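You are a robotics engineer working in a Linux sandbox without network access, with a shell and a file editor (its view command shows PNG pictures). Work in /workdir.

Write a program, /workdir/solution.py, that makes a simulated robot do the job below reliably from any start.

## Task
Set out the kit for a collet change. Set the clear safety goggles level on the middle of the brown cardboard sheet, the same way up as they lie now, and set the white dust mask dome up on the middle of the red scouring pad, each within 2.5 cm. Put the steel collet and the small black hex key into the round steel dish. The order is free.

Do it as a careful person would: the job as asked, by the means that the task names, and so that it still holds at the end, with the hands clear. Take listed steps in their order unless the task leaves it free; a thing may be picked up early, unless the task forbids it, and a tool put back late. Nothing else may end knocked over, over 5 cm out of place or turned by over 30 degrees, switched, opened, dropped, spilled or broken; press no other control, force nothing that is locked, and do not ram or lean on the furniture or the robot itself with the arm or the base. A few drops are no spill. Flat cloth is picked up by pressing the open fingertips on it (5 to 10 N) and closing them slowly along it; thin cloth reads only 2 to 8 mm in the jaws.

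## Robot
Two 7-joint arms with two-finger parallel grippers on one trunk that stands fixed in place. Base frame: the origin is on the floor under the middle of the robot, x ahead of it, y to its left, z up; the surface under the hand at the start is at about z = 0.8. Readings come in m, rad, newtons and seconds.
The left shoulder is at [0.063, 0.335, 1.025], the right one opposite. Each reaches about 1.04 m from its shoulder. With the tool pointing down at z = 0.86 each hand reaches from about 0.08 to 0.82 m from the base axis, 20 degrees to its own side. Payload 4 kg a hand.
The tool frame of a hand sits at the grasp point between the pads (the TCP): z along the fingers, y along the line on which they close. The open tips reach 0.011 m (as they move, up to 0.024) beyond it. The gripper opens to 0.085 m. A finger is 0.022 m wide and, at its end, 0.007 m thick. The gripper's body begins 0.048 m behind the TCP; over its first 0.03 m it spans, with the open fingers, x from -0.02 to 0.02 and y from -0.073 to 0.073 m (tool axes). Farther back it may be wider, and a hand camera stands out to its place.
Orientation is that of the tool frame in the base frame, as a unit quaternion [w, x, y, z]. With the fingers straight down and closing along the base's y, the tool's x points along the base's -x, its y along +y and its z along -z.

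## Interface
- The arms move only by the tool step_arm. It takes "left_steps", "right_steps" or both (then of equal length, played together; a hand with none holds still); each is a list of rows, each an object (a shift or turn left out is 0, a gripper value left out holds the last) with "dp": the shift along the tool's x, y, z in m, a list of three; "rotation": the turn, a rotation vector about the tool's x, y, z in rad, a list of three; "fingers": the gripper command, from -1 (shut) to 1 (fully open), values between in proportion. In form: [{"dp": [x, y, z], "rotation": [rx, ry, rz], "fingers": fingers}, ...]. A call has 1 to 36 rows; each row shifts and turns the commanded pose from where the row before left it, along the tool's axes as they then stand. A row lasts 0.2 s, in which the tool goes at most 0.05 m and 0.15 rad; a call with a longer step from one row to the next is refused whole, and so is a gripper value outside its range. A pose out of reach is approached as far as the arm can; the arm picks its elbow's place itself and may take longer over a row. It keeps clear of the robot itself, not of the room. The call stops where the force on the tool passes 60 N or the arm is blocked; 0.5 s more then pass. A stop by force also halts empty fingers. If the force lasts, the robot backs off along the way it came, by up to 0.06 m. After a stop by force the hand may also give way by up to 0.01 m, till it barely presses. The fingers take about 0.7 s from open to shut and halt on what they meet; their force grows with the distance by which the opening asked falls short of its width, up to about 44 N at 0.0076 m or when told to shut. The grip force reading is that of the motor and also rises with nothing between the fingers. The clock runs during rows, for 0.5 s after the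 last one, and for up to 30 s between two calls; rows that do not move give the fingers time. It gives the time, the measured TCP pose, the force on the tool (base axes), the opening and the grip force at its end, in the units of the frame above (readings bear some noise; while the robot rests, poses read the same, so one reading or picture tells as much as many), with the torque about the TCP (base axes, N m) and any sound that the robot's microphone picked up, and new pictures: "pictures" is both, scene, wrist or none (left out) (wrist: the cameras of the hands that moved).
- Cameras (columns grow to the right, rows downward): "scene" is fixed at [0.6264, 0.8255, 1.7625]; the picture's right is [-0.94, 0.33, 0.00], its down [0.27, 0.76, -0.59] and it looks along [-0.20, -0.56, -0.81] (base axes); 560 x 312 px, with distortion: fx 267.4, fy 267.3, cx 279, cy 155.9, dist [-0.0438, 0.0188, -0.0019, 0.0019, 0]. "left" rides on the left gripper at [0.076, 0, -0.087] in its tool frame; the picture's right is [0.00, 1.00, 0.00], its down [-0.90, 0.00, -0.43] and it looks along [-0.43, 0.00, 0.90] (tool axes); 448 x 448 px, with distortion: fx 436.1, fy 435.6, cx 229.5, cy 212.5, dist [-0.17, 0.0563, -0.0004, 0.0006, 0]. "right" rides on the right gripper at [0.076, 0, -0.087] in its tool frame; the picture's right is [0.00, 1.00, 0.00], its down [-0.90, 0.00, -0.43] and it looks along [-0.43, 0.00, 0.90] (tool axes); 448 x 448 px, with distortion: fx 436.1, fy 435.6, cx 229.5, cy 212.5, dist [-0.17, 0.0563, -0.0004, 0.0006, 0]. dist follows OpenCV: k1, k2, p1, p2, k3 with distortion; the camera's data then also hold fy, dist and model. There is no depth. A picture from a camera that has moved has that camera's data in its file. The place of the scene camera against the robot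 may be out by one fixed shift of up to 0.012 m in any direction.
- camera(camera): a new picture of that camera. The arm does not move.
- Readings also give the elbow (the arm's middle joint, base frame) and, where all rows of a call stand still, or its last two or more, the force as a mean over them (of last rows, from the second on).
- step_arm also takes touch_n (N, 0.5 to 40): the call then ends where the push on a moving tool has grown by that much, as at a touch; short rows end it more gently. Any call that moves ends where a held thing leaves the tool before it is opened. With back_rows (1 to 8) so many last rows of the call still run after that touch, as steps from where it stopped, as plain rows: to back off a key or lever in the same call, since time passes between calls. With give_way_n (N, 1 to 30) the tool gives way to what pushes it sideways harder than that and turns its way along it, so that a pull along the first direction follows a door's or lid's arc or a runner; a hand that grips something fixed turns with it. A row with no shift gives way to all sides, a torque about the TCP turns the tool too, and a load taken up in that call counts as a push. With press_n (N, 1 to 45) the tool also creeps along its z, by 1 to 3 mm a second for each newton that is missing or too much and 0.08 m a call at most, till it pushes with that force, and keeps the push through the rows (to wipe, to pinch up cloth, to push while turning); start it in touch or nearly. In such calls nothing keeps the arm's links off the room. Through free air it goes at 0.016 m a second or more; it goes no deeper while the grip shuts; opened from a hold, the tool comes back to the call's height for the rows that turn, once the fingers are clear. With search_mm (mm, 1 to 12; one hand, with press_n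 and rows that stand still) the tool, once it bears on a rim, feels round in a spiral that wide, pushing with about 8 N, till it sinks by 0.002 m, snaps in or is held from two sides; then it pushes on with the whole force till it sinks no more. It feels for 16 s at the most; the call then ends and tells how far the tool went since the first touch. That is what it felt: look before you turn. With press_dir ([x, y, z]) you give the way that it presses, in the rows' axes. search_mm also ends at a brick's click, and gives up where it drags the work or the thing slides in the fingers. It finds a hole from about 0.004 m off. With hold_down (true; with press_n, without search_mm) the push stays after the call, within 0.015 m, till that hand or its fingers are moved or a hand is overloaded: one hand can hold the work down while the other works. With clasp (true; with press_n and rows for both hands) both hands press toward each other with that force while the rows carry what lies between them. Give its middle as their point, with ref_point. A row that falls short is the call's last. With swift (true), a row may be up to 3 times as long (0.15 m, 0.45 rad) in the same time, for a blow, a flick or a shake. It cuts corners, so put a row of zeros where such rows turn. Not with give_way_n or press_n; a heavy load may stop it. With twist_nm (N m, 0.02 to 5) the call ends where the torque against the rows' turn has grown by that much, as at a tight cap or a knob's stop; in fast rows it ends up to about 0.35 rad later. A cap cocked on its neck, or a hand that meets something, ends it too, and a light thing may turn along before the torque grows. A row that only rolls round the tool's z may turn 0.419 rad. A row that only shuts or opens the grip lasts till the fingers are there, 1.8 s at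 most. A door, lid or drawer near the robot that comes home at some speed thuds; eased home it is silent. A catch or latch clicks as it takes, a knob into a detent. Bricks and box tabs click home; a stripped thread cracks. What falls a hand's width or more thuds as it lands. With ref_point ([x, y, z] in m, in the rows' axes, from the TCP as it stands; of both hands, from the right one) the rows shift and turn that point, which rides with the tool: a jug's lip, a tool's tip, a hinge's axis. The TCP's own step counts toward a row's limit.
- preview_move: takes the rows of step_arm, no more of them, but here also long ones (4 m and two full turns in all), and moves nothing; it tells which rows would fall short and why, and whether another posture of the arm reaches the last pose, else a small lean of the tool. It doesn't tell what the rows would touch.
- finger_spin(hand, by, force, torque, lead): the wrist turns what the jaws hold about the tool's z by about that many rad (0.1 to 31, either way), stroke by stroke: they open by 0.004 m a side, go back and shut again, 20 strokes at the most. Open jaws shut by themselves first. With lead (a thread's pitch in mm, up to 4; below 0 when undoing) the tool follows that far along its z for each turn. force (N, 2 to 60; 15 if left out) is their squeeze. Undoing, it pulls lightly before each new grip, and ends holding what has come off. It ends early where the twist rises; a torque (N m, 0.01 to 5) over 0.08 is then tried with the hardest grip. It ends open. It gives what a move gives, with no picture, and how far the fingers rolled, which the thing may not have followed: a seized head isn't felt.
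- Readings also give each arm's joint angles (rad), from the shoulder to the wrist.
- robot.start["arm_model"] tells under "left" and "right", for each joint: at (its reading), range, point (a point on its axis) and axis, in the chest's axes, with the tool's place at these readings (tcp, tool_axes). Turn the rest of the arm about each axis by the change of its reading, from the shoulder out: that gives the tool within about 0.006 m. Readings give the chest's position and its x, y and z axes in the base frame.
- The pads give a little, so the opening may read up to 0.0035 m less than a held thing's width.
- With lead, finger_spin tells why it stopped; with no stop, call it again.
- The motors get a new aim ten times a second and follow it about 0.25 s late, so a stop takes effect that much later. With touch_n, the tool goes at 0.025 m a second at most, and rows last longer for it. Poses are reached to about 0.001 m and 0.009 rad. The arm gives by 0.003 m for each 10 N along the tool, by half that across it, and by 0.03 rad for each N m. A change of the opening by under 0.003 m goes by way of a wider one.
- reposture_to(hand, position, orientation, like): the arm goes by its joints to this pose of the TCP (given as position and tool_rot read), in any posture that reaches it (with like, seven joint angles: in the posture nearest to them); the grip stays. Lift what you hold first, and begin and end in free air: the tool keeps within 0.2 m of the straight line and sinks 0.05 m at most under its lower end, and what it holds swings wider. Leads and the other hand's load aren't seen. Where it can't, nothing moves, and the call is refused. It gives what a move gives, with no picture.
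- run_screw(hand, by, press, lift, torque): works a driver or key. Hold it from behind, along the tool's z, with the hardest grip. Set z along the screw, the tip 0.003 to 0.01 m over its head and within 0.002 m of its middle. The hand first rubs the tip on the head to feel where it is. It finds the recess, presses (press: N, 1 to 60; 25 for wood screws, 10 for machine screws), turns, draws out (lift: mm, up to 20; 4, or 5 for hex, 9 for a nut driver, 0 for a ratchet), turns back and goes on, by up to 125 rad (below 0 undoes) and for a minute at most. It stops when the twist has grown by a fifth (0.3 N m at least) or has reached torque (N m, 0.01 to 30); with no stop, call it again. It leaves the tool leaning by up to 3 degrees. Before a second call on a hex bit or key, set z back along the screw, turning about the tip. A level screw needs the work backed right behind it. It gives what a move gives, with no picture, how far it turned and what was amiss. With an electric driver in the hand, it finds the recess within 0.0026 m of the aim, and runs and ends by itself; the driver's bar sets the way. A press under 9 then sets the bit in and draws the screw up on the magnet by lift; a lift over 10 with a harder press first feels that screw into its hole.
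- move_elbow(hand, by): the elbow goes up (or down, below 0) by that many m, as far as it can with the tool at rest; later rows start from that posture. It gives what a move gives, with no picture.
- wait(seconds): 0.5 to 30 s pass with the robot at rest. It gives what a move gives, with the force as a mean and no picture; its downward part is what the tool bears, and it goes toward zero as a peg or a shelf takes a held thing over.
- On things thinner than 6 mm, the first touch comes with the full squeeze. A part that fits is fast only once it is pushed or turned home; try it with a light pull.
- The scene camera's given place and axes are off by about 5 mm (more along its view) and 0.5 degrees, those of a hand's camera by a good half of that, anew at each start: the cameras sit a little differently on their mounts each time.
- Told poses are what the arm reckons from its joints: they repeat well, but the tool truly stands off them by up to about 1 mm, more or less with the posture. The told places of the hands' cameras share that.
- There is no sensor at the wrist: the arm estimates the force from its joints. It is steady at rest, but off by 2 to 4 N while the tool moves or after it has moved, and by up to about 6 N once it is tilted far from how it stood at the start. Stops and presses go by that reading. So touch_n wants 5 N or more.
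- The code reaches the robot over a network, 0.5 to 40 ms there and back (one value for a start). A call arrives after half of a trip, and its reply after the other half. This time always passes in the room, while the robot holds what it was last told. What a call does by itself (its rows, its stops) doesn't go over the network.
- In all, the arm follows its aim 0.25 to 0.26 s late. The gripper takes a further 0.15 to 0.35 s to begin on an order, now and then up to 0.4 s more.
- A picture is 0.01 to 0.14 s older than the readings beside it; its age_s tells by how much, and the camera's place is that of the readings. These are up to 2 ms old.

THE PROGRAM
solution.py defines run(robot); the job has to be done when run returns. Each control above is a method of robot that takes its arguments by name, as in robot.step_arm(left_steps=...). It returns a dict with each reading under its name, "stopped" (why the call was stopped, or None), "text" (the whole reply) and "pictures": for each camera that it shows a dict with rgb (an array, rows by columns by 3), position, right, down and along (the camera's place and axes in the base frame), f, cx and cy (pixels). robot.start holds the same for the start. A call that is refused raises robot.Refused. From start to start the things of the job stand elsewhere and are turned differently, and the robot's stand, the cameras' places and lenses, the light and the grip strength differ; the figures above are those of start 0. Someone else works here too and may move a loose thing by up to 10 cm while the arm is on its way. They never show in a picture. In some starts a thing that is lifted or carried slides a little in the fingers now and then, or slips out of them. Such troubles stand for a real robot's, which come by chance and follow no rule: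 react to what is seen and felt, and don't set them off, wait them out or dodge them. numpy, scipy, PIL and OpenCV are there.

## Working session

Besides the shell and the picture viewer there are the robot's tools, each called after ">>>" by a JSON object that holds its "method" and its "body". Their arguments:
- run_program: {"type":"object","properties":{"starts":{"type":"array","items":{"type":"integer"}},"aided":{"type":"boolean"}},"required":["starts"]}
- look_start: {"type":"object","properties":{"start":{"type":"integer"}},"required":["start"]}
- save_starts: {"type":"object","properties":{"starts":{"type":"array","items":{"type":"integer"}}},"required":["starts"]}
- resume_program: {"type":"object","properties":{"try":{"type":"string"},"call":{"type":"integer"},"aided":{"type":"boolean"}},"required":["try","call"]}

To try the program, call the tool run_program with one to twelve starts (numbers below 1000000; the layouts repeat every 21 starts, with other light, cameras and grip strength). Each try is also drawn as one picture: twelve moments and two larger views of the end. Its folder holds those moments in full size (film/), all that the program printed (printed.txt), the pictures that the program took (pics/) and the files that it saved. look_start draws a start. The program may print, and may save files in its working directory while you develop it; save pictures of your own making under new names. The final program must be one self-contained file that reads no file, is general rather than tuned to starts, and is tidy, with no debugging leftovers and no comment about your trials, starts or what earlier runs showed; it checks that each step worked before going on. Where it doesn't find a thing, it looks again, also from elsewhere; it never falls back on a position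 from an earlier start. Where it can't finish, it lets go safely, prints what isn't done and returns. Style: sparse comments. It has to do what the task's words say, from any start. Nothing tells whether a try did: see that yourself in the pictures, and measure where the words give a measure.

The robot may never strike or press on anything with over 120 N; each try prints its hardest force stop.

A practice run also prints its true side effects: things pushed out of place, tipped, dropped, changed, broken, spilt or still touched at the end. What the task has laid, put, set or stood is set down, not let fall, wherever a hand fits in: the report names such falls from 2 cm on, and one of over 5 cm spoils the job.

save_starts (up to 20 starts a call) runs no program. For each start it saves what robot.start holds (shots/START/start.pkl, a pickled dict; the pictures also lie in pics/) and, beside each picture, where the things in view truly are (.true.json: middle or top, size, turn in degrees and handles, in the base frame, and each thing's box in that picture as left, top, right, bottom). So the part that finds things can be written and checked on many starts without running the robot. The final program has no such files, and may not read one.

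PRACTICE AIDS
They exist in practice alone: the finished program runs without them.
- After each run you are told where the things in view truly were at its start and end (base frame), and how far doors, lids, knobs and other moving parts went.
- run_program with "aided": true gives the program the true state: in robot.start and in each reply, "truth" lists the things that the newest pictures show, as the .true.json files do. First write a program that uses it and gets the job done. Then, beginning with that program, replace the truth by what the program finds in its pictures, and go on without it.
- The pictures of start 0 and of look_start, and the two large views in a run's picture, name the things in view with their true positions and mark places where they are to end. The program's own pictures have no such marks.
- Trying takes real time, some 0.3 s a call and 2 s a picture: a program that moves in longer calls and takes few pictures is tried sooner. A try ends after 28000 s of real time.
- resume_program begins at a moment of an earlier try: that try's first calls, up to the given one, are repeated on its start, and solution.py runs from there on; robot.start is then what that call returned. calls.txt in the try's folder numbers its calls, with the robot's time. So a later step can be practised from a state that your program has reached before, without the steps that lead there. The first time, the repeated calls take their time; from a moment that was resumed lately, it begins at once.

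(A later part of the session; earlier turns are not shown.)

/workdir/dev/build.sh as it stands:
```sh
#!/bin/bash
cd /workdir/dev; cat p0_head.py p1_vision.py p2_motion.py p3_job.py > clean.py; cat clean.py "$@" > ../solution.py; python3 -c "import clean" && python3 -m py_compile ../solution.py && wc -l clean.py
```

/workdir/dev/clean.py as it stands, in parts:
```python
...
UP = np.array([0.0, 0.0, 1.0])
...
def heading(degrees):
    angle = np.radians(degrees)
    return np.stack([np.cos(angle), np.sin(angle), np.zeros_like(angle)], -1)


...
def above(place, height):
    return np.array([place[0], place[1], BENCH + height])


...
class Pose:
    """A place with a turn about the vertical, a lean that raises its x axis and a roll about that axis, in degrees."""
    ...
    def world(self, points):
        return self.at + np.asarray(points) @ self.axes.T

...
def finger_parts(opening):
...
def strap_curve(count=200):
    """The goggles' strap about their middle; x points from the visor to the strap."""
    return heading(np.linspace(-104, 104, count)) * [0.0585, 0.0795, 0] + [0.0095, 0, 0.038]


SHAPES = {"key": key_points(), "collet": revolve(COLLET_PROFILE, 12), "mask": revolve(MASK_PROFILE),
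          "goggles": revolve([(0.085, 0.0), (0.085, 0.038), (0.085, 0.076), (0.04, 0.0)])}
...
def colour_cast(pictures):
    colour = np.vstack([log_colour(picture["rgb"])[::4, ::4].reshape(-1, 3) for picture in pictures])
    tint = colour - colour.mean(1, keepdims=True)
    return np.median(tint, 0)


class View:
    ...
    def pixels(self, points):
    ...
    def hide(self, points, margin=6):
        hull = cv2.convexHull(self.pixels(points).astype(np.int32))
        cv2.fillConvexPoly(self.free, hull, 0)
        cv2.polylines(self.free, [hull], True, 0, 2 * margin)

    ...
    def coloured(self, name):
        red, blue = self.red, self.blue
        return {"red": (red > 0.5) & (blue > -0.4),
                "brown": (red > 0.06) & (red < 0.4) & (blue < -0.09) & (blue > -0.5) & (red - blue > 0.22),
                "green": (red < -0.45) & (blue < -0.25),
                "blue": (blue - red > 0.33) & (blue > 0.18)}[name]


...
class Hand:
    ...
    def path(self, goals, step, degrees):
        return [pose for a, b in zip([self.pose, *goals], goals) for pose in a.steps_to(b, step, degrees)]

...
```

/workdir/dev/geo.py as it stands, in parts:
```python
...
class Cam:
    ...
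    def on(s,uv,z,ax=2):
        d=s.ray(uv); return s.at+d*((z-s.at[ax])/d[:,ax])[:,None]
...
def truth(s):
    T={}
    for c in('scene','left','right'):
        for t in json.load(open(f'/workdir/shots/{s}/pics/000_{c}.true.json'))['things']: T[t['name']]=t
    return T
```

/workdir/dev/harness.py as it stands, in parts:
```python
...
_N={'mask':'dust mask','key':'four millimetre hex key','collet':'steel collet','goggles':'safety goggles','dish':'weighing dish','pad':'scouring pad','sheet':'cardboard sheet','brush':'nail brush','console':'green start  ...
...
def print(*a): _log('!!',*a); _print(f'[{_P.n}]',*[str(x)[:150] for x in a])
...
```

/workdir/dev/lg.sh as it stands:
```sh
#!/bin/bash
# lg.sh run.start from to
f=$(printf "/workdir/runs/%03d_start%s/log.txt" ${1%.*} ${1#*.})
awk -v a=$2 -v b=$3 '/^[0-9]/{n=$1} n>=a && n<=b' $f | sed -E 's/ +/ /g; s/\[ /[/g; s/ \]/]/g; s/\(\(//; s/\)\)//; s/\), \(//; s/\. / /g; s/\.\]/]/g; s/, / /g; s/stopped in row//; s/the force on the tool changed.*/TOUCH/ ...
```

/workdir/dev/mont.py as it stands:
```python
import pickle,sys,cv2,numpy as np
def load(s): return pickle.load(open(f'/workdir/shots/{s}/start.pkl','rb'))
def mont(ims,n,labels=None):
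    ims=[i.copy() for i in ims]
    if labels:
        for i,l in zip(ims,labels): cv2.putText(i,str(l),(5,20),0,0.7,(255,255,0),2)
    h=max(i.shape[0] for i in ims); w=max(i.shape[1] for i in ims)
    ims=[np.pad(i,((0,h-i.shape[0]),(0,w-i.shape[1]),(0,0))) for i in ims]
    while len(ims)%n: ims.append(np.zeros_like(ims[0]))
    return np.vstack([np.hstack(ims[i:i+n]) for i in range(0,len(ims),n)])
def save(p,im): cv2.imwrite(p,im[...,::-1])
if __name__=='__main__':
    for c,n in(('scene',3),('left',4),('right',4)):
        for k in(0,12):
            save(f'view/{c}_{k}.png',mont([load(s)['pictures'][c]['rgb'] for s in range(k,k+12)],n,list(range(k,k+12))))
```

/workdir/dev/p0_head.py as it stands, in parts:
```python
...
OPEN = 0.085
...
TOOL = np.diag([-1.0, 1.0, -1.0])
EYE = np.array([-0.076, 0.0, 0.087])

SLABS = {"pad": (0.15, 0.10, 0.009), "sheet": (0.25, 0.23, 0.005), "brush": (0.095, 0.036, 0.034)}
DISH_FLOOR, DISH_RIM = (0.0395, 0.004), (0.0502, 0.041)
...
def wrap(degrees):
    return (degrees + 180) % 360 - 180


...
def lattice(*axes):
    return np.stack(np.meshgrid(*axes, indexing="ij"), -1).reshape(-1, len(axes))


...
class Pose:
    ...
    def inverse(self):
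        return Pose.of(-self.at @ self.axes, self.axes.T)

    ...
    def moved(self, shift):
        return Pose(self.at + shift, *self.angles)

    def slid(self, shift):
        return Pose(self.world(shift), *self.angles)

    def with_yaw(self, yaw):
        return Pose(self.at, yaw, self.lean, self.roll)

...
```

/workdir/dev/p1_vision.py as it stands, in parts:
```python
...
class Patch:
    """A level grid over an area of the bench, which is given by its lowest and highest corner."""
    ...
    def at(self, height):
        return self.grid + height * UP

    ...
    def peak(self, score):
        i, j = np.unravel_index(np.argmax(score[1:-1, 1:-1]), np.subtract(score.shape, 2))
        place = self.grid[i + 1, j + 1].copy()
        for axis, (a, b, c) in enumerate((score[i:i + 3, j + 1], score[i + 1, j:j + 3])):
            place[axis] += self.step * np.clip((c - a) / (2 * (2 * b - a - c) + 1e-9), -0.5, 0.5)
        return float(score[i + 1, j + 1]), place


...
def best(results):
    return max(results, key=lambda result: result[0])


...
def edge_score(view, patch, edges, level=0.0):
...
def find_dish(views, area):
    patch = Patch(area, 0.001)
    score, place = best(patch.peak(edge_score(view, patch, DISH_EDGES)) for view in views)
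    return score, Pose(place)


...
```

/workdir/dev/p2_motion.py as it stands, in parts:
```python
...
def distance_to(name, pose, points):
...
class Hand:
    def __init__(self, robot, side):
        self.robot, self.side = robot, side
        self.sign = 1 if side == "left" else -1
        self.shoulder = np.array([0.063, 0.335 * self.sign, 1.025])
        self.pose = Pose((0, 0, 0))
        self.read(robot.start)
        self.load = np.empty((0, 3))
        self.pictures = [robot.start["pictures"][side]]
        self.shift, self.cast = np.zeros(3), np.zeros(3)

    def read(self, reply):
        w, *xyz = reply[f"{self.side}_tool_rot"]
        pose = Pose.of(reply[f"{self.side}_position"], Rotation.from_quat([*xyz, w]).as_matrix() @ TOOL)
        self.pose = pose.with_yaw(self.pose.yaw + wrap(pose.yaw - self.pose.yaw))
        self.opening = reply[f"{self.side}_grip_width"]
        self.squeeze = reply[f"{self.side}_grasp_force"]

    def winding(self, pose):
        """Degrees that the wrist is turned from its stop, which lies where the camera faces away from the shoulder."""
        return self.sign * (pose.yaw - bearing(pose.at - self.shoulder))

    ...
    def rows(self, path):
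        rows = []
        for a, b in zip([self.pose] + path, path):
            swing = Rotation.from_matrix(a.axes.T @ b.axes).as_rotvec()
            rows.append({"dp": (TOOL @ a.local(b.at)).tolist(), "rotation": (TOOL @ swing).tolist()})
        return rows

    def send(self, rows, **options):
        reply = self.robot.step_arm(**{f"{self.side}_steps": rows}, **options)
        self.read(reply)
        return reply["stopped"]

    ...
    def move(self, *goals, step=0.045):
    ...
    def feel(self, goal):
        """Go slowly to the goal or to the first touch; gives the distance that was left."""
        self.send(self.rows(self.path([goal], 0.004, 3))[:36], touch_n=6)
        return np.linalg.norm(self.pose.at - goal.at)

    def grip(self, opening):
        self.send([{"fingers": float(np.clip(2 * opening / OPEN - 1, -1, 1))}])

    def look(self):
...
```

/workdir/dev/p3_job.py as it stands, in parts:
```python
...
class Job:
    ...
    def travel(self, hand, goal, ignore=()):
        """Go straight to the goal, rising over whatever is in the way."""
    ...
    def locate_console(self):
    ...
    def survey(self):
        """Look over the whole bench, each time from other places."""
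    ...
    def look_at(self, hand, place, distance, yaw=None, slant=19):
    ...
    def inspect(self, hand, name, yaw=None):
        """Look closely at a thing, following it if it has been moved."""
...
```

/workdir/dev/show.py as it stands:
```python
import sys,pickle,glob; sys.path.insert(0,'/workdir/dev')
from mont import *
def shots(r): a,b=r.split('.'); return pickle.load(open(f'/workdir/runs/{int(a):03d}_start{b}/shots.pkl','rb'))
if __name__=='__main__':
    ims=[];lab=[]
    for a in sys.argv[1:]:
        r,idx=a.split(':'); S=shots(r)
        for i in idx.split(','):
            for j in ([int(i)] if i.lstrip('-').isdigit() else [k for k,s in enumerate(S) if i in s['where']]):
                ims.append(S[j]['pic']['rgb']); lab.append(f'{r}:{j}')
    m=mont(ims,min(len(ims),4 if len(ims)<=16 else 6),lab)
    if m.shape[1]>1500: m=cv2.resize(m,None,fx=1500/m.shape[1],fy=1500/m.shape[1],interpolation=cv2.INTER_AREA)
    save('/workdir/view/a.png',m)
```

```bash
cd /workdir; dev/lg.sh 9.4 157 325 150| grep -v "preview\|choose\|pic#" | sed 's/q3,7 [-0-9.]* [-0-9.]*//' | grep -v "survey\|find_slab\|find_gog\|find_mask" | head -120
```

```text
158 t100 r pick>grip 1 [0.4261 -0.2683 0.9319] [-5 0 0] w 0.0221 0.0 F [-1.4 1.2 -0.3]  
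159 t102 r pick>travel 5 [0.4205 -0.2691 0.8535] [-6 12 -0] w 0.0221 0.0 F [-1.0 1.1 0.3]  
160 t104 r pick>feel 9 [0.4256 -0.2683 0.8253] [-6 12 0] w 0.0221 0.1 F [-1.1 -0.4 1.3]   9 (right hand): TOUCH
161 t105 r pick 1 [0.4257 -0.2684 0.8254] [-6 12 0] w 0.0221 0.1 F [-1.1 -1.5 0.4]  
162 t106 r pick>grip 1 [0.4255 -0.2692 0.8258] [-6 12 0] w 0.0038 39.6 F [-2.2 -0.4 0.5]  
163 t108 r pick 3 [0.4256 -0.2684 0.8441] [-6 12 0] w 0.0038 39.0 F [-1.4 -0.5 1.6]  
 TRUE four millimetre hex key [0.426 -0.28 0.802] -> [0.426 -0.279 0.82] yaw -5.0 tilt 0 [0.818 0.822]
165 t112 r place>travel 15 [0.5641 -0.4475 0.9018] [-20 38 -0] w 0.0 34.7 F [-3.2 -0.1 1.9]   15 (right hand): the held thing left the
 TRUE four millimetre hex key [0.426 -0.279 0.82] -> [0.536 -0.41 0.802] yaw -5.0 tilt 0 [0.8 0.804]
!! key: the right hand  15 (right hand): the held thing left the tool; the commanded pose is now the measured one
166 t113 r recover>release>grip 1 [0.564 -0.4474 0.9017] [-20 38 -0] w 0.0128 0.1 F [-3.0 0.6 1.2]  
167 t114 r recover>release 5 [0.5323 -0.4359 0.9449] [-20 38 -0] w 0.0128 0.0 F [-3.0 0.6 1.8]  
168 t116 r recover>release>grip 1 [0.5324 -0.436 0.945] [-20 38 -0] w 0.0851 0.0 F [-3.4 1.2 1.6]  
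170 t119 r inspect>look_at>travel 9 [0.5469 -0.4531 0.968] [-30 -0 -0] w 0.0851 0.0 F [0.2 1.2 -0.9]  
 find_dish dish 0.90 [0.557 -0.459 0.8][0. 0. 0] ERR [-3.7 1] 
174 t123 r pick>inspect>look_at>travel 4 [0.5753 -0.4517 1.0114] [-20 -0 0] w 0.0851 0.1 F [-2.8 1.8 0.2]  
 find_key key 0.72 [0.624 -0.532 0.802][268. 0. 180] ERR [98.7 -171.5] -86.5
177 t125 r pick>inspect>look_at>travel 6 [0.5934 -0.5721 1.0276] [-20 0 -0] w 0.0851 0.0 F [-0.8 1.2 0.3]  
 find_key key 0.67 [0.478 -0.629 0.802][-2. 0. 90] ERR [-9.1 -221.2] 2.5
180 t128 r pick>inspect>look_at>travel 6 [0.5283 -0.6316 0.9329] [-50 -0 0] w 0.0851 0.0 F [-3.5 -1.0 0.8]  
 find_key key 0.68 [0.394 -0.633 0.802][2. 0. 90] ERR [-92.7 -220.4] 7.5
183 t129 r pick>inspect>look_at>travel 5 [0.4451 -0.6315 0.9326] [-50 0 -0] w 0.0851 0.0 F [-2.6 0.5 -0.3]  
 find_key key 0.67 [0.464 -0.628 0.802][357. 0. 90] ERR [-22.9 -220.6] 2.0
!! key: the key isn't where it was
 find_dish dish 0.92 [0.558 -0.46  0.8][0. 0. 0] ERR [-3.1 0.3] 
 find_collet collet 0.91 [0.522 -0.308 0.8][0. 0. 0] ERR [-3.4 -0.9] 
 find_key key 0.97 [0.486 -0.394 0.802][354. 0. 0] ERR [-2.7 0] -0.5
198 t158 r inspect>look_at>travel 14 [0.548 -0.4536 0.9667] [-30 -0 0] w 0.0851 0.1 F [0.7 -0.4 0.1]  
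 find_dish dish 0.90 [0.557 -0.459 0.8][0. 0. 0] ERR [-3.6 1] 
202 t163 r pick>inspect>look_at>travel 4 [0.5368 -0.3986 0.9327] [-21 0 -0] w 0.0851 0.1 F [-1.9 0.2 -0.2]  
 find_key key 0.98 [0.487 -0.394 0.802][355. 0. 0] ERR [-1.3 -0.3] 0.0
205 t168 r pick>grip 1 [0.5367 -0.3984 0.9326] [-21 0 -0] w 0.0221 0.0 F [-3.8 1.3 -0.1]  
206 t169 r pick>travel 5 [0.5412 -0.399 0.8542] [-5 -0 -0] w 0.0221 0.0 F [-1.3 1.7 1.5]  
 TRUE weighing dish [0.561 -0.46 0.82] -> [0.563 -0.461 0.839] yaw 165.0 tilt 32 [0.784 0.894]
207 t171 r pick>feel 9 [0.5419 -0.4 0.8373] [-5 -0 -0] w 0.0221 0.0 F [-1.3 -1.3 1.1]   7 (right hand): TOUCH
 TRUE weighing dish [0.563 -0.461 0.839] -> [0.562 -0.451 0.846] yaw -179.0 tilt 61 [0.774 0.918]
!! key: the fingers met something over the key
208 t172 r recover>grip 1 [0.5419 -0.4 0.8374] [-5 -0 -0] w 0.0339 0.1 F [-0.7 -2.0 0.8]  
 TRUE weighing dish [0.562 -0.451 0.846] -> [0.563 -0.455 0.846] yaw -175.0 tilt 61 [0.774 0.918]
209 t174 r recover 5 [0.5413 -0.4 0.8872] [-5 0 -0] w 0.0339 0.0 F [-1.6 -0.9 0.8]  
 TRUE weighing dish [0.563 -0.455 0.846] -> [0.545 -0.485 0.82] yaw -121.0 tilt 0 [0.8 0.841]
210 t175 r recover>grip 1 [0.5413 -0.4 0.8874] [-5 0 -0] w 0.0851 0.0 F [-2.4 -0.3 -0.8]  
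212 t177 r inspect>look_at>travel 6 [0.5478 -0.4527 0.968] [-30 0 -0] w 0.0851 0.1 F [-3.1 -1.2 -1.5]  
 find_dish dish 0.90 [0.542 -0.484 0.8][0. 0. 0] ERR [-2.7 0.6] 
215 t178 r inspect>look_at>travel 3 [0.5321 -0.4786 0.9679] [-30 -0 0] w 0.0851 0.0 F [-0.9 0.4 0.9]  
 find_dish dish 0.89 [0.541 -0.484 0.8][0. 0. 0] ERR [-4.2 1.4] 
219 t183 r pick>inspect>look_at>travel 5 [0.5377 -0.3988 0.9325] [-20 -0 0] w 0.0851 0.0 F [-1.1 -0.7 0.8]  
 find_key key 0.98 [0.487 -0.394 0.802][355. 0. 0] ERR [-1.5 0.3] 0.0
222 t187 r pick>grip 1 [0.5378 -0.3986 0.9329] [-20 -0 0] w 0.0221 0.0 F [-1.9 0.2 0.8]  
223 t189 r pick>travel 5 [0.5417 -0.3985 0.8542] [-5 -0 0] w 0.0221 0.1 F [-0.8 -1.2 1.9]  
224 t192 r pick>feel 9 [0.5414 -0.3993 0.8235] [-5 0 0] w 0.0221 0.0 F [-1.4 -0.7 0.1]   9 (right hand): TOUCH
225 t192 r pick 1 [0.5414 -0.3993 0.8236] [-5 0 0] w 0.0221 0.1 F [-1.5 -0.5 0.1]  
226 t194 r pick>grip 1 [0.5415 -0.3992 0.8237] [-5 0 0] w 0.0038 38.9 F [-1.2 -0.1 0.4]  
227 t195 r pick 3 [0.5415 -0.3992 0.8425] [-5 0 0] w 0.0038 38.8 F [-3.1 0.4 -0.8]  
 TRUE four millimetre hex key [0.536 -0.41 0.802] -> [0.536 -0.41 0.821] yaw -5.0 tilt 0 [0.819 0.823]
229 t198 r place>travel 10 [0.5542 -0.4784 0.9026] [-39 27 -1] w 0.0038 38.9 F [-3.3 1.5 1.2]  
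 TRUE four millimetre hex key [0.536 -0.41 0.821] -> [0.552 -0.491 0.879] yaw -39.0 tilt 30 [0.851 0.906]
 find_dish dish 0.16 [0.551 -0.493 0.8][0. 0. 0] ERR [5.9 -7.5] 
232 t200 r place>inspect>look_at>travel 6 [0.5481 -0.4862 0.9572] [-40 7 0] w 0.0 34.7 F [-1.4 0.6 0.6]   6 (right hand): the held thi
 TRUE four millimetre hex key [0.552 -0.491 0.879] -> [0.554 -0.489 0.827] yaw -28.0 tilt 156 [0.804 0.85]
!! key: the right hand  6 (right hand): the held thing left the tool; the commanded pose is now the measured one
233 t201 r recover>release>grip 1 [0.5478 -0.4859 0.9577] [-40 7 0] w 0.0128 0.0 F [-0.8 1.8 -0.8]  
234 t202 r recover>release 5 [0.5426 -0.4813 1.0118] [-40 7 0] w 0.0128 0.1 F [-1.3 -0.9 -0.3]  
235 t204 r recover>release>grip 1 [0.5427 -0.4812 1.0119] [-40 7 0] w 0.0851 0.0 F [-0.9 -0.8 -1.1]  
237 t206 r inspect>look_at>travel 4 [0.5314 -0.4758 0.9685] [-45 0 0] w 0.0851 0.1 F [-1.8 -0.2 0.7]  
 find_dish dish 0.82 [0.541 -0.484 0.8][0. 0. 0] ERR [-2.7 1.1] 
241 t210 r pick>inspect>look_at>travel 7 [0.5252 -0.3107 0.9421] [-45 0 -0] w 0.0851 0.1 F [-1.7 -1.2 -0.1]  
 find_collet collet 0.92 [0.523 -0.307 0.8][0. 0. 0] ERR [-2.2 -0] 
244 t215 r pick>grip 1 [0.5253 -0.311 0.9421] [-45 -0 -0] w 0.0525 0.1 F [-1.3 -0.4 2.0]  
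245 t216 r pick>travel 4 [0.5178 -0.3021 0.8759] [-45 10 -0] w 0.0525 0.2 F [-2.1 0.2 -1.3]  
246 t218 r pick>feel 8 [0.5206 -0.3057 0.8469] [-45 10 0] w 0.0525 0.0 F [-1.1 0.3 1.1]  
247 t219 r pick>grip 1 [0.521 -0.3054 0.8471] [-45 10 0] w 0.032 43.1 F [-2.4 -1.2 0.2]  
248 t220 r pick 3 [0.521 -0.3052 0.8649] [-45 10 0] w 0.032 42.7 F [-1.6 -0.5 -4.3]  
 TRUE steel collet [0.525 -0.307 0.821] -> [0.525 -0.307 0.839] yaw -3.0 tilt 0 [0.818 0.86]
250 t226 r place>travel 20 [0.5327 -0.4837 0.9033] [-45 10 -0] w 0.032 42.9 F [-2.5 0.8 -0.4]  
 TRUE steel collet [0.525 -0.307 0.839] -> [0.537 -0.486 0.878] yaw -4.0 tilt 0 [0.857 0.899]
 find_dish dish 0.16 [0.552 -0.458 0.8][0. 0. 0] ERR [7.6 26.5] 
253 t229 r place>inspect>look_at>travel 11 [0.537 -0.4808 1.0221] [-45 -0 0] w 0.032 42.8 F [-3.1 0.7 -2.4]  
 TRUE steel collet [0.537 -0.486 0.878] -> [0.538 -0.48 0.996] yaw -3.0 tilt 10 [0.971 1.021]
 find_dish dish 0.87 [0.541 -0.483 0.8][0. 0. 0] ERR [-3 1.7] 
255 t237 r place>feel 36 [0.5351 -0.483 0.8811] [-45 8 0] w 0.032 42.2 F [-2.2 0.6 -0.7]  
 TRUE steel collet [0.538 -0.48 0.996] -> [0.539 -0.484 0.855] yaw -3.0 tilt 2 [0.833 0.877]
!! collet: the collet met something above the dish
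256 t242 r recover>travel 21 [0.52 -0.3064 0.8663] [-45 10 -0] w 0.032 42.8 F [-3.1 -0.2 -2.4]  
 TRUE steel collet [0.539 -0.484 0.855] -> [0.524 -0.308 0.84] yaw -1.0 tilt 0 [0.819 0.862]
257 t243 r recover>feel 5 [0.5211 -0.3048 0.8469] [-45 10 0] w 0.032 42.7 F [-3.0 1.8 -2.0]  
 TRUE steel collet [0.524 -0.308 0.84] -> [0.525 -0.307 0.821] yaw -1.0 tilt 0 [0.8 0.842]
258 t244 r recover>release>grip 1 [0.5212 -0.3049 0.8471] [-45 10 0] w 0.039 0.0 F [-1.7 1.8 0.5]  
259 t246 r recover>release 5 [0.5138 -0.2978 0.9012] [-45 10 1] w 0.039 0.1 F [-1.0 1.1 1.4]  
260 t247 r recover>release>grip 1 [0.5139 -0.2978 0.9013] [-45 10 1] w 0.0851 0.0 F [-1.8 2.3 0.1]  
262 t249 r inspect>look_at>travel 8 [0.5331 -0.4756 0.9683] [-45 -0 0] w 0.0851 0.2 F [-2.5 0.1 -0.8]  
 find_dish dish 0.84 [0.541 -0.484 0.8][0. 0. 0] ERR [-2.6 1.4] 
266 t254 r pick>inspect>look_at>travel 7 [0.5259 -0.3084 0.9415] [-45 0 -0] w 0.0851 0.2 F [-2.9 0.0 1.7]  
 find_collet collet 0.89 [0.523 -0.307 0.8][0. 0. 0] ERR [-1.6 0.1] 
269 t259 r pick>grip 1 [0.526 -0.3089 0.9414] [-45 0 -0] w 0.0518 0.1 F [-2.1 -0.6 0.7]  
270 t260 r pick>travel 4 [0.5183 -0.3013 0.8764] [-45 10 -0] w 0.0518 0.0 F [-3.5 1.6 -0.8]  
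271 t262 r pick>feel 8 [0.5224 -0.3056 0.8464] [-45 10 0] w 0.0518 0.1 F [-1.9 -0.7 0.4]  
272 t264 r pick>grip 1 [0.5225 -0.3054 0.8464] [-45 10 0] w 0.0317 43.0 F [-1.5 -0.2 0.9]  
273 t265 r pick 3 [0.5223 -0.3061 0.865] [-45 10 0] w 0.0317 42.6 F [-2.2 0.8 -2.4]  
 TRUE steel collet [0.526 -0.307 0.821] -> [0.525 -0.307 0.839] yaw -1.0 tilt 0 [0.818 0.861]
275 t270 r place>travel 20 [0.5336 -0.4849 0.9014] [-45 10 -0] w 0.0317 43.0 F [-1.2 0.2 -1.5]  
 TRUE steel collet [0.525 -0.307 0.839] -> [0.537 -0.487 0.876] yaw -1.0 tilt 0 [0.855 0.897]
 find_dish dish 0.16 [0.548 -0.456 0.8][0. 0. 0] ERR [4 28.6] 
278 t274 r place>inspect>look_at>travel 12 [0.5368 -0.4788 1.0225] [-45 -0 0] w 0.0317 43.0 F [-0.9 0.5 -2.4]  
 TRUE steel collet [0.538 -0.487 0.876] -> [0.537 -0.478 0.996] yaw 0.0 tilt 6 [0.973 1.02]
 find_dish dish 0.86 [0.541 -0.483 0.8][0. 0. 0] ERR [-3.1 1.6] 
280 t281 r place>feel 36 [0.5333 -0.4854 0.8798] [-45 9 -0] w 0.0317 42.7 F [-3.2 0.3 -3.4]  
 TRUE steel collet [0.537 -0.478 0.996] -> [0.537 -0.487 0.854] yaw 0.0 tilt 3 [0.832 0.876]
!! collet: the collet met something above the dish
281 t285 r recover>travel 16 [0.5224 -0.3052 0.8663] [-45 10 -0] w 0.0317 42.9 F [-2.4 -1.3 -1.2]  
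 TRUE steel collet [0.537 -0.487 0.854] -> [0.525 -0.306 0.84] yaw 0.0 tilt 7 [0.817 0.864]
282 t287 r recover>feel 5 [0.5227 -0.3057 0.8486] [-45 10 0] w 0.0317 42.7 F [-1.3 -1.4 3.5]  
 TRUE steel collet [0.525 -0.306 0.84] -> [0.526 -0.307 0.822] yaw 0.0 tilt 7 [0.799 0.846]
283 t288 r recover>release>grip 1 [0.5225 -0.3057 0.8486] [-45 10 0] w 0.039 0.1 F [-1.0 -1.4 -0.1]  
 TRUE steel collet [0.526 -0.307 0.822] -> [0.528 -0.309 0.821] yaw 0.0 tilt 0 [0.8 0.842]
284 t290 r recover>release 5 [0.5154 -0.2985 0.9011] [-45 10 0] w 0.039 0.1 F [-2.2 -0.4 1.1]  
285 t291 r recover>release>grip 1 [0.5155 -0.2986 0.9012] [-45 10 0] w 0.0851 0.1 F [-0.6 -0.2 -0.1]  
287 t294 r inspect>look_at>travel 8 [0.5321 -0.4755 0.9671] [-45 0 0] w 0.0851 0.2 F [-2.2 0.7 1.2]  
 find_dish dish 0.84 [0.542 -0.484 0.8][0. 0. 0] ERR [-2.4 1.1] 
291 t298 r pick>inspect>look_at>travel 7 [0.5272 -0.3098 0.9448] [-45 -0 -0] w 0.0851 0.0 F [-3.4 0.5 0.9]  
```

```bash
cd /workdir; f() { dev/lg.sh $1 $2 $3 140| grep -v "preview\|choose\|pic#" | sed 's/q3,7 [-0-9.]* [-0-9.]*//'; }; echo S6; f 9.6 26 45; f 9.6 80 91;  echo S8; f 9.8 96 131 | grep -v "recover"; echo S3; grep -B2 "TRUE weighing" runs/009_start3/log.txt | cut -c1-170; echo S4; f 9.4 296 301; grep -h "TRUE" runs/009_start[1257]/log.txt | grep -v "mask\|goggles\|collet\|key"
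```

```text
S6
26 t40 r pick>grip 1 [0.541 -0.1758 0.8818] [0 0 -0] w 0.0294 23.5 F [1.2 -0.8 1.8]  
27 t41 r pick 3 [0.5405 -0.1766 0.8991] [0 0 -0] w 0.0256 17.0 F [1.3 -2.3 0.0]  
 TRUE dust mask [0.538 -0.177 0.832] -> [0.538 -0.181 0.849] yaw 107.0 tilt 6 [0.81 0.888]
29 t44 r place>travel 14 [0.4811 -0.0199 0.9057] [0 0 0] w 0.0205 0.2 F [0.6 -2.3 1.1]   12 (right hand): the held thing lef
 TRUE dust mask [0.538 -0.181 0.849] -> [0.482 -0.037 0.837] yaw 109.0 tilt 5 [0.799 0.875]
!! mask: the right hand  12 (right hand): the held thing left the tool; the commanded pose is now the measured one
30 t46 r recover>release>grip 1 [0.4817 -0.021 0.9059] [0 0 0] w 0.0506 0.2 F [0.6 -2.4 -0.4]  
31 t47 r recover>release 5 [0.4816 -0.0214 0.9608] [0 0 0] w 0.0506 0.0 F [1.9 -1.8 -0.6]  
32 t48 r recover>release>grip 1 [0.4816 -0.0215 0.9609] [0 0 0] w 0.0851 0.1 F [1.4 -1.4 0.2]  
34 t50 r inspect>look_at>travel 5 [0.4325 0.0303 1.0158] [-0 -0 -0] w 0.0851 0.0 F [1.2 -1.5 0.5]  
 find_slab pad 0.54 [0.46  0.029 0.8][76. 0. 0] ERR [-1.8 0.5] 
38 t52 r pick>inspect>look_at>travel 5 [0.4792 -0.0202 0.9929] [-0 0 0] w 0.0851 0.1 F [1.6 -0.8 0.6]  
 find_mask mask 0.90 [0.489 -0.04  0.8][0. 0. 0] ERR [3.4 -3.1] 
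 find_mask mask 0.88 [0.485 -0.039 0.809][0. 0. 0] ERR [-0.6 -2.1] 
41 t54 r pick>grip 1 [0.479 -0.02 0.993] [0 0 0] w 0.0506 0.1 F [0.5 -0.8 1.2]  
42 t56 r pick>travel 5 [0.4849 -0.0396 0.9202] [-0 0 0] w 0.0506 0.1 F [0.4 -1.6 1.0]  
43 t58 r pick>feel 8 [0.4848 -0.0386 0.8897] [-0 0 0] w 0.0506 0.0 F [0.7 -1.2 0.1]  
44 t59 r pick>grip 1 [0.4847 -0.0375 0.8916] [-0 0 0] w 0.0211 0.2 F [-0.3 -0.9 2.9]  
!! mask: the fingers missed the mask
45 t60 r recover>grip 1 [0.4844 -0.0389 0.8898] [-0 -0 -0] w 0.0336 0.6 F [0.8 0.3 1.4]  
 find_dish dish 0.89 [0.574 -0.331 0.8][0. 0. 0] ERR [-0.1 -0] 
83 t102 r pick>inspect>look_at>travel 9 [0.3963 -0.1815 0.9323] [13 0 -0] w 0.0851 0.1 F [2.6 -1.9 0.7]  
 find_key key 0.91 [0.353 -0.207 0.802][29. 0. 0] ERR [0.5 0.2] 1.0
86 t107 r pick>grip 1 [0.396 -0.1823 0.9323] [14 0 -0] w 0.0224 0.1 F [0.7 -2.1 0.3]  
87 t108 r pick>travel 5 [0.4009 -0.1798 0.8549] [29 -0 0] w 0.0221 0.1 F [0.1 -2.3 0.6]  
 TRUE four millimetre hex key [0.401 -0.194 0.802] -> [0.404 -0.14 0.802] yaw 39.0 tilt 0 [0.8 0.804]
88 t111 r pick>feel 9 [0.4014 -0.1802 0.824] [29 0 -0] w 0.0224 0.0 F [0.4 -2.0 1.2]   9 (right hand): TOUCH
89 t111 r pick 1 [0.4014 -0.1802 0.8241] [29 0 -0] w 0.0224 0.0 F [0.4 -2.3 0.3]  
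90 t112 r pick>grip 1 [0.4014 -0.1803 0.824] [29 0 -0] w 0.0 23.5 F [1.2 -1.9 -0.4]  
!! key: the fingers missed the key
91 t114 r recover>grip 1 [0.4014 -0.1804 0.825] [29 0 -0] w 0.0122 0.1 F [0.8 -0.9 0.5]  
S8
97 t83 r inspect>look_at>travel 3 [0.5766 -0.3765 0.968] [165 0 0] w 0.0851 0.1 F [0.6 0.6 -0.1]  
 find_dish dish 0.69 [0.565 -0.373 0.8][0. 0. 0] ERR [0.5 2.9] 
101 t93 r pick>inspect>look_at>travel 27 [0.5856 -0.0797 0.943] [-0 0 0] w 0.0851 0.1 F [1.7 0.2 1.1]  
!! collet: the right hand fell short
111 t97 r inspect>look_at>travel 12 [0.541 -0.3983 0.9653] [45 8 0] w 0.0851 0.1 F [0.9 0.7 0.4]  
 find_dish dish 0.86 [0.565 -0.378 0.8][0. 0. 0] ERR [1 -2.1] 
118 t103 r pick>inspect>look_at>travel 12 [0.5824 -0.0761 0.9407] [60 -0 0] w 0.0851 0.0 F [0.9 -0.4 0.4]  
 find_collet collet 0.89 [0.584 -0.079 0.8][0. 0. 0] ERR [1.9 0] 
127 t107 r pick>grip 1 [0.5823 -0.0761 0.9406] [60 -0 0] w 0.0525 0.1 F [0.5 0.5 0.4]  
128 t109 r pick>travel 5 [0.5769 -0.0916 0.875] [60 20 -0] w 0.0525 0.0 F [0.4 0.7 1.4]  
 TRUE steel collet [0.582 -0.079 0.821] -> [0.583 -0.172 0.821] yaw 156.0 tilt 0 [0.8 0.842]
129 t111 r pick>feel 8 [0.582 -0.0823 0.8456] [60 20 0] w 0.0525 0.1 F [0.1 -0.3 1.4]  
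130 t113 r pick>grip 1 [0.582 -0.0824 0.8456] [60 20 0] w 0.0 16.4 F [0.8 -0.4 1.4]  
!! collet: the fingers missed the collet
S3
    choose om to set down the key cost 0.26 [ 0.545 -0.408  0.851] [-20.  26.   0.]
186 t136 r place>travel 11 [ 0.5449 -0.4083  0.9021] [-20.  26.  -0.] w 0.004 19.2 F [0.6, 0.6, 0.0] q3,7 1.573 1.648  
      TRUE weighing dish [0.545, -0.393, 0.82] -> [0.57, -0.407, 0.82] yaw -78.0 tilt 0 [0.8, 0.841]
--
    choose om to set down the key cost 0.26 [ 0.571 -0.422  0.851] [-20.  26.   0.]
226 t202 r place>travel 13 [ 0.5705 -0.4222  0.9029] [-20.  26.   0.] w 0.004 18.9 F [1.1, 0.5, 1.1] q3,7 1.705 1.735  
      TRUE weighing dish [0.57, -0.407, 0.82] -> [0.595, -0.411, 0.82] yaw -70.0 tilt 0 [0.8, 0.841]
--
    choose om to set down the key cost 0.26 [ 0.597 -0.424  0.851] [-20.  26.   0.]
266 t268 r place>travel 14 [ 0.5964 -0.4243  0.9036] [-20.  26.   0.] w 0.004 19.4 F [2.0, -0.8, 0.2] q3,7 1.778 1.808  
      TRUE weighing dish [0.595, -0.411, 0.82] -> [0.62, -0.417, 0.82] yaw -65.0 tilt 0 [0.8, 0.841]
--
    choose om to set down the key cost 0.26 [ 0.618 -0.431  0.851] [-30.  27.   0.]
306 t336 r place>travel 15 [ 0.6175 -0.4303  0.9025] [-30.  26.   0.] w 0.004 19.3 F [-0.4, 2.2, 0.4] q3,7 1.955 1.676  ['heard: click']
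      TRUE weighing dish [0.62, -0.417, 0.82] -> [0.633, -0.425, 0.825] yaw -58.0 tilt 6 [0.797, 0.852]
--
    choose ree place to look from cost 0.00 [ 0.623 -0.419  0.974] [-30.   0.   0.]
309 t338 r place>inspect>look_at>travel 6 [ 0.6235 -0.4195  0.9736] [-30.   1.  -0.] w 0.004 18.8 F [1.8, 1.3, 0.6] q3,7 1.834 2.227  
      TRUE weighing dish [0.633, -0.425, 0.825] -> [0.632, -0.425, 0.827] yaw -58.0 tilt 10 [0.795, 0.859]
S4
296 t306 r pick>feel 8 [0.5241 -0.3084 0.8472] [-45 10 -0] w 0.0525 0.0 F [-3.0 0.1 0.0]  
297 t308 r pick>grip 1 [0.5241 -0.3083 0.8472] [-45 10 -0] w 0.0317 42.5 F [-3.5 1.3 0.5]  
298 t309 r pick 3 [0.5246 -0.3076 0.8669] [-45 10 -0] w 0.0 32.3 F [-2.7 0.9 3.1]  
300 t311 r place>travel 20 [0.5248 -0.3199 0.8676] [-45 10 -0] w 0.0 30.3 F [-3.5 -1.7 0.6]   3 (right hand): the held thing
!! collet: the right hand  3 (right hand): the held thing left the tool; the commanded pose is now the measured one
301 t312 r recover>release>grip 1 [0.5251 -0.3172 0.8673] [-45 10 -0] w 0.0387 0.0 F [-2.6 0.8 1.5]  
      TRUE scouring pad [0.525, 0.056, 0.805] -> [0.525, 0.054, 0.803] yaw -90.0 tilt 0 [0.799, 0.808]
      TRUE scouring pad [0.525, 0.054, 0.803] -> [0.525, 0.05, 0.804] yaw -90.0 tilt 0 [0.8, 0.809]
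```

```bash
cd /workdir/dev; cat > off.py <<'E'
import sys,glob,pickle,time; sys.path.insert(0,'/workdir/dev')
from clean import *
import clean
from mont import mont,save,load
from show import shots
np.set_printoptions(precision=3,suppress=True,linewidth=200)
N={'mask':'dust mask','key':'four millimetre hex key','collet':'steel collet','goggles':'safety goggles','dish':'weighing dish','pad':'scouring pad','sheet':'cardboard sheet','brush':'nail brush','console':'green start button'}
def pose(s): return Pose(*s['pose'])
def view(s,shift=None):
    p=pose(s); v=View(s['pic'],p.axes@(s['shift'] if shift is None else shift),s['cast'])
    for part in finger_parts(s['opening'])+[s['load']]*bool(len(s['load'])): v.hide(p.world(part))
    return v
def dots(im,v,P,col=(255,0,0),k=1):
    for u in v.pixels(P).reshape(-1,2): cv2.circle(im,tuple(np.round((u+.5)*k-.5).astype(int).tolist()),1,col,-1)
def crop(im,v,P,k=1,pad=15,size=370):
    u=v.pixels(P).reshape(-1,2)*k; c=(u.min(0)+u.max(0))/2; h=int((u.max(0)-u.min(0)).max()+2*pad*k)
    return cv2.resize(cv2.getRectSubPix(im,(h,h),tuple(map(float,c))),(size,size),interpolation=cv2.INTER_AREA)
def big(s,k=2): return cv2.resize(s['pic']['rgb'],None,fx=k,fy=k,interpolation=cv2.INTER_CUBIC)
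def out(ims,n=4,lab=None): save('/workdir/view/a.png',mont(ims,n,lab))
E
python3 - <<'E'
from off import *
ims=[];lab=[]
for r in ['8.0','9.1','9.2','9.3','9.4','9.5','9.6','9.7']:
    S=shots(r); s=[s for s in S if s['side']=='left' and 'pick' in s['where']][0]
    t=s['truth'][N['goggles']]; g=Pose(above(t['centre'],0),t['yaw']+90); v=view(s); im=big(s)
    dots(im,v,g.world(strap_curve(60)),k=2); ims.append(crop(im,v,g.world(SHAPES['goggles']),2)); lab.append(r); print(r,t['size'],s['shift']*1000)
out(ims,4,lab)
E
```

```text
8.0 [0.164, 0.159, 0.076] [ 3.05  0.75 -0.75]
9.1 [0.164, 0.159, 0.076] [ 1.3 -0.5  1.5]
9.2 [0.164, 0.159, 0.076] [ 0.55 -1.25  0.75]
9.3 [0.164, 0.159, 0.076] [-1.45 -4.75  0.5 ]
9.4 [0.164, 0.159, 0.076] [ 1.8  -0.75 -6.  ]
9.5 [0.164, 0.159, 0.076] [ 1.55  0.   -5.75]
9.6 [0.164, 0.159, 0.076] [ 0.05 -2.5   0.  ]
9.7 [0.164, 0.159, 0.076] [-1.7   1.75  1.5 ]
```

View /workdir/view/a.png

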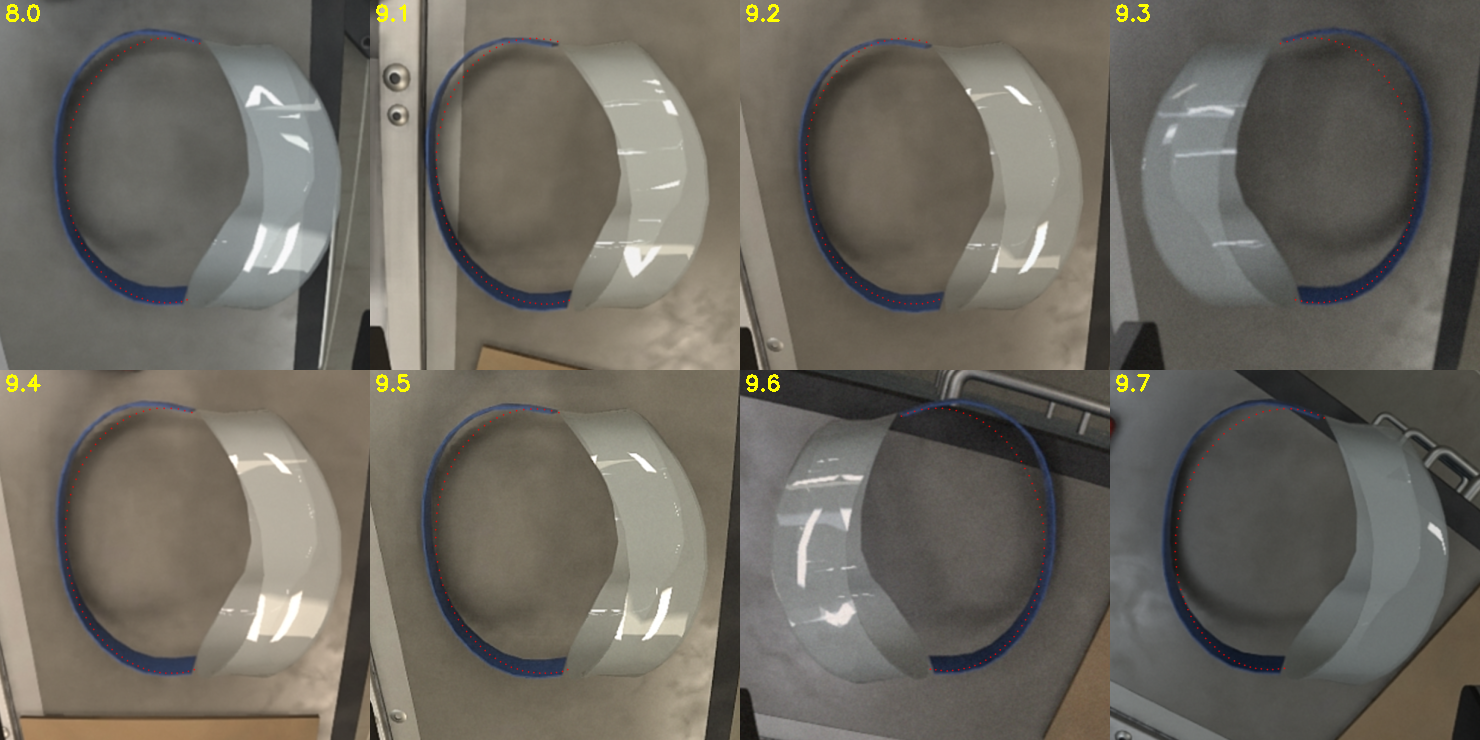

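```bash
cd /workdir/dev; cat > fitstrap.py <<'E'
from off import *
from geo import truth
from scipy.interpolate import CubicSpline
data=[]
def add(v,t):
    g=Pose(above(t['centre'],t['foot_top_z'][0]-0.799),t['yaw']+90); u=v.pixels(g.world(strap_curve(60)))
    if u.min()<15 or u.max()>430 or t['tilt']>1: return
    m=v.coloured('blue')&(v.free>0); P=np.argwhere(m)[:,::-1].astype(float)
    sc=np.linalg.norm(g.at+[0,0,.04]-v.eye)/v.focal[0]
    P=P[cKDTree(u).query(P)[0]*sc<0.02] if len(P) else P
    if len(P)>300: data.append((v,g,P[::len(P)//250],sc))
for r in ['8.0','9.1','9.2','9.3','9.4','9.5','9.6','9.7']:
    for s in shots(r):
        if s['side']=='left' and not len(s['load']): add(view(s),s['truth'][N['goggles']])
for k in range(60):
    T=truth(k)
    if N['goggles'] in T: p=load(k)['pictures']['left']; add(View(p,cast=colour_cast([p])),T[N['goggles']])
print(len(data))
A=np.linspace(-96,96,9); a=np.linspace(-102,102,400)
def curve(x): return heading(a)*CubicSpline(A,x[:9])(a)[:,None]+UP*CubicSpline(A[::2],x[9:])(a)[:,None]
def res(x): return np.concatenate([cKDTree(v.pixels(g.world(curve(x)))).query(P)[0]*sc for v,g,P,sc in data])
x0=np.r_[np.full(9,0.078),np.full(5,0.038)]
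from scipy.optimize import minimize
r=least_squares(res,x0,diff_step=0.01,x_scale=0.001,max_nfev=25); print((r.x*1000).round(1),np.sqrt((r.fun**2).mean()))
ends=np.array([np.percentile(a[cKDTree(v.pixels(g.world(curve(r.x)))).query(P)[1]],[0.5,99.5]) for v,g,P,sc in data]); print(np.median(ends,0))
E
time python3 fitstrap.py
```

```text
58
[72.  85.  85.6 80.7 78.4 81.3 85.6 84.8 73.2 41.9 17.8  9.2 20.4 36.7] 0.002742227022794877
[-89.309  90.757]
real	0m6.541s
user	0m7.436s
sys	0m0.352s
```

```bash
cd /workdir/dev; grep -n "pic#\|find_key" ../runs/009_start3/log.txt | sed -n 17,26p | cut -c1-130; grep "pic#" ../runs/009_start6/log.txt | sed -n 9,12p;  python3 show.py 9.3:16,17,18,5 9.6:8,10 9.3:8 9.5:9
```

```text
204:173 pic#15 inspect>look_at>look
209:177 pic#16 pick>inspect>look_at>look
210:    find_key key 0.92 (([ 0.388, -0.266,  0.802]), ([353.,   0., 180.])) ERR [-0.2 11.8] 1.0
223:187 pic#17 place>look
228:190 pic#18 place>inspect>look_at>look
233:193 pic#19 place>inspect>look_at>look
244:200 pic#20 survey>look
246:202 pic#21 survey>look
248:204 pic#22 survey>look
250:206 pic#23 survey>look
21 pic#8 pick>inspect>look_at>look
35 pic#9 inspect>look_at>look
39 pic#10 pick>inspect>look_at>look
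50 pic#11 inspect>look_at>look
```

View /workdir/view/a.png

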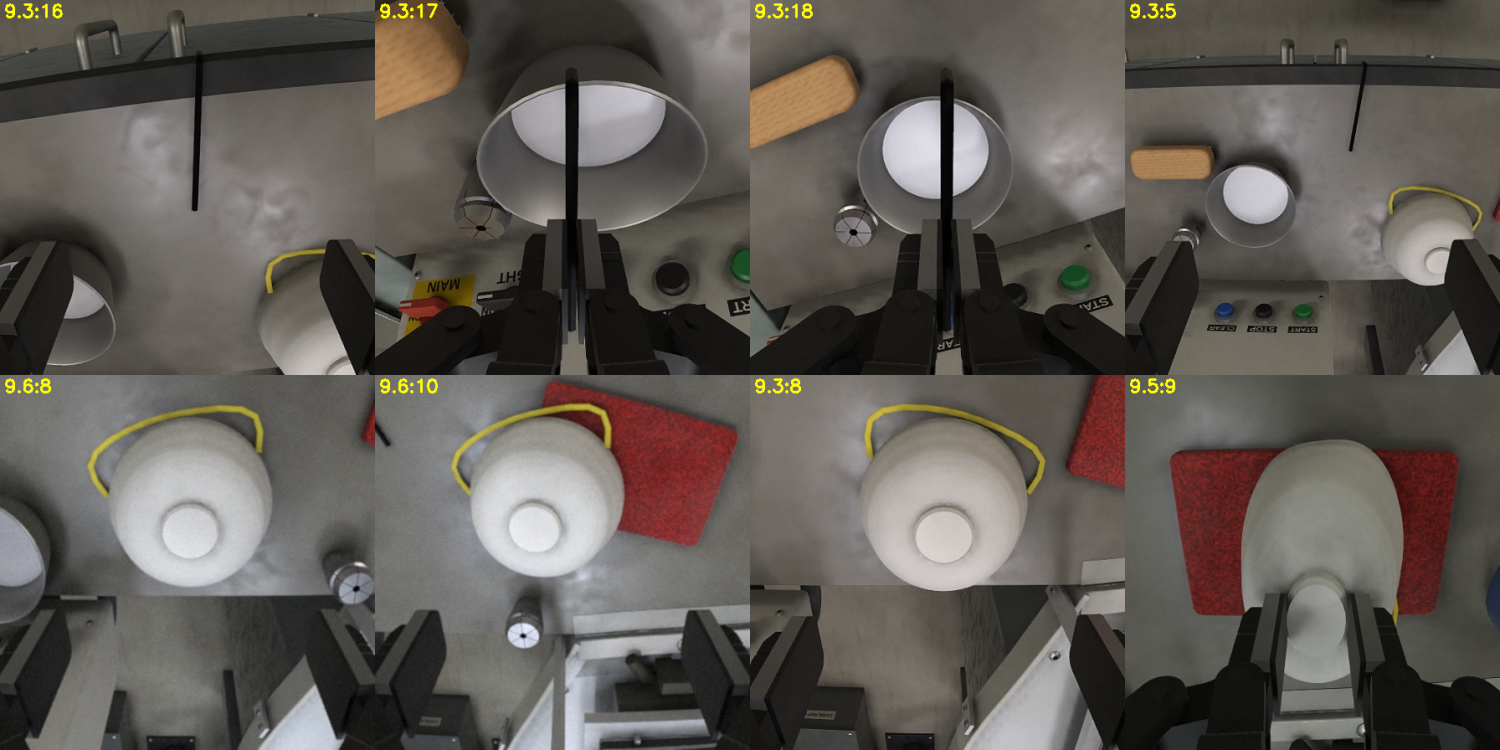

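```bash
cd /workdir/dev; python3 - <<'E'
from geo import truth
T=truth(0); print({k:T[k]['size'] for k in T if 'size' in T[k]})
s=open('p2_motion.py').read()
s=s.replace('''        self.pose = Pose((0, 0, 0))
        self.read''','''        self.read''')
s=s.replace('''        self.pose = pose.with_yaw(self.pose.yaw + wrap(pose.yaw - self.pose.yaw))
''','''        wrist = np.degrees(2.8 - reply[f"{self.side}_joint angles"][6])
        self.pose = pose.with_yaw(pose.yaw + self.sign * 360 * round((wrist - self.winding(pose)) / 360))
''')
s=s.replace('''    def grip(self, opening):''','''    def go_home(self):
        """Rise, then take the elbow-out posture that the planning counts on."""
        self.send(self.rows(self.path([self.pose.moved((1.15 - self.pose.at[2]) * UP)], 0.035, 8)))
        home = Pose((0.4, 0.33 * self.sign, 1.15))
        *xyz, w = Rotation.from_matrix(home.axes @ TOOL).as_quat().tolist()
        self.read(self.robot.reposture_to(hand=self.side, position=home.at.tolist(), orientation=[w, *xyz],
                                          like=POSTURE))

    def grip(self, opening):''')
open('p2_motion.py','w').write(s)
s=open('p0_head.py').read()
s=s.replace("EYE = np.array([-0.076, 0.0, 0.087])\n","EYE = np.array([-0.076, 0.0, 0.087])\nPOSTURE = [-0.9, 0.45, -1.4, 1.45, 0.45, 1.7, 2.55]\n")
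open('p0_head.py','w').write(s)
s=open('p1_vision.py').read()
s=s.replace("    patch = Patch(area, 0.001)\n    score, place = best(patch.peak(edge_score(view, patch, DISH","    patch = Patch((area[0] - 0.05, area[1] + 0.05), 0.001)\n    score, place = best(patch.peak(edge_score(view, patch, DISH")
open('p1_vision.py','w').write(s)
E
cat > x1.py <<'E'

def _run(p):
    j=Job(p); h=j.right
    for hand in (j.left,j.right):
        hand.go_home(); _print(hand.side,p.last[hand.side+'_joint angles'],p.last['clock'],p.last['stopped'])
    j.locate_console(); j.survey()
    def T(n): t=_T[_N[n]]; return t['centre'],t['yaw'],t['tilt']
    j.inspect(h,'mask',0); m=j.things['mask']
    for op,back,g in ((0.04,0.0,0.024),(0.04,0.002,0.024),(0.05,0.002,0.024),(0.05,0.004,0.021)):
        h.grip(op); j.travel(h,Pose(m.at+0.1*UP)); h.feel(Pose(m.at+0.065*UP)); z=h.pose.at[2]
        h.move(h.pose.moved(back*UP)); h.grip(g); a=(h.opening,h.squeeze); z2=h.pose.at[2]; down=h.pose
        h.move(h.pose.moved(0.025*UP),step=0.007); p.wait(seconds=2); h.read(p.last); h.look()
        _print(op,back,g,'touch',z,z2,a,h.opening,h.squeeze,T('mask'))
        h.feel(down); h.grip(0.05); h.move(h.pose.moved(0.04*UP)); h.grip(OPEN); j.inspect(h,'mask',0); m=j.things['mask']
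    # topple the collet
    j.inspect(h,'collet',0); c=j.things.pop('collet')
    g=Pose(c.at+0.034*UP,-20,15).slid(0.016*UP); h.grip(0.05); j.travel(h,g.slid(0.03*UP)); h.feel(g); h.grip(0); hold=h.pose.inverse()@c; h.load=hold.world(SHAPES['collet'])
    h.move(h.pose.moved(0.02*UP))
    G=j.things['console'].at; S=lattice(np.arange(-0.22,-0.1,0.01),np.arange(-0.1,0.4,0.01),[0.01])+G
    d=np.min([distance_to(n,q,S) for n,q in j.things.items()],0); s=above(S[np.argmax(d)],0.012)
    j.travel(h,Pose(s,0)@hold.inverse()); h.move(Pose(s,0,-42)@hold.inverse()); h.grip(0.07); h.load=np.empty((0,3)); h.move(h.pose.moved(0.06*UP)); h.grip(OPEN)
    p.wait(seconds=3); j.look_at(h,s,0.4); _print(T('collet')); c=np.array(T('collet')[0])
    for yaw,dist in ((0,0.22),(-60,0.22),(-120,0.22),(-30,0.32)):
        j.look_at(h,c,dist,yaw); h.move(h.pose.slid((0,0.06,0))); h.look()
    _print(T('collet'))
E
./build.sh harness.py x1.py
```

```text
{'safety goggles': [0.164, 0.159, 0.076], 'cardboard sheet': [0.25, 0.23, 0.005], 'dust mask': [0.122, 0.116, 0.063], 'scouring pad': [0.15, 0.1, 0.009], 'steel collet': [0.033, 0.033, 0.042], 'weighing dish': [0.104, 0.101, 0.041], 'four millimetre hex key': [0.102, 0.028, 0.004], 'nail brush': [0.095, 0.036, 0.034]}
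898 clean.py
```

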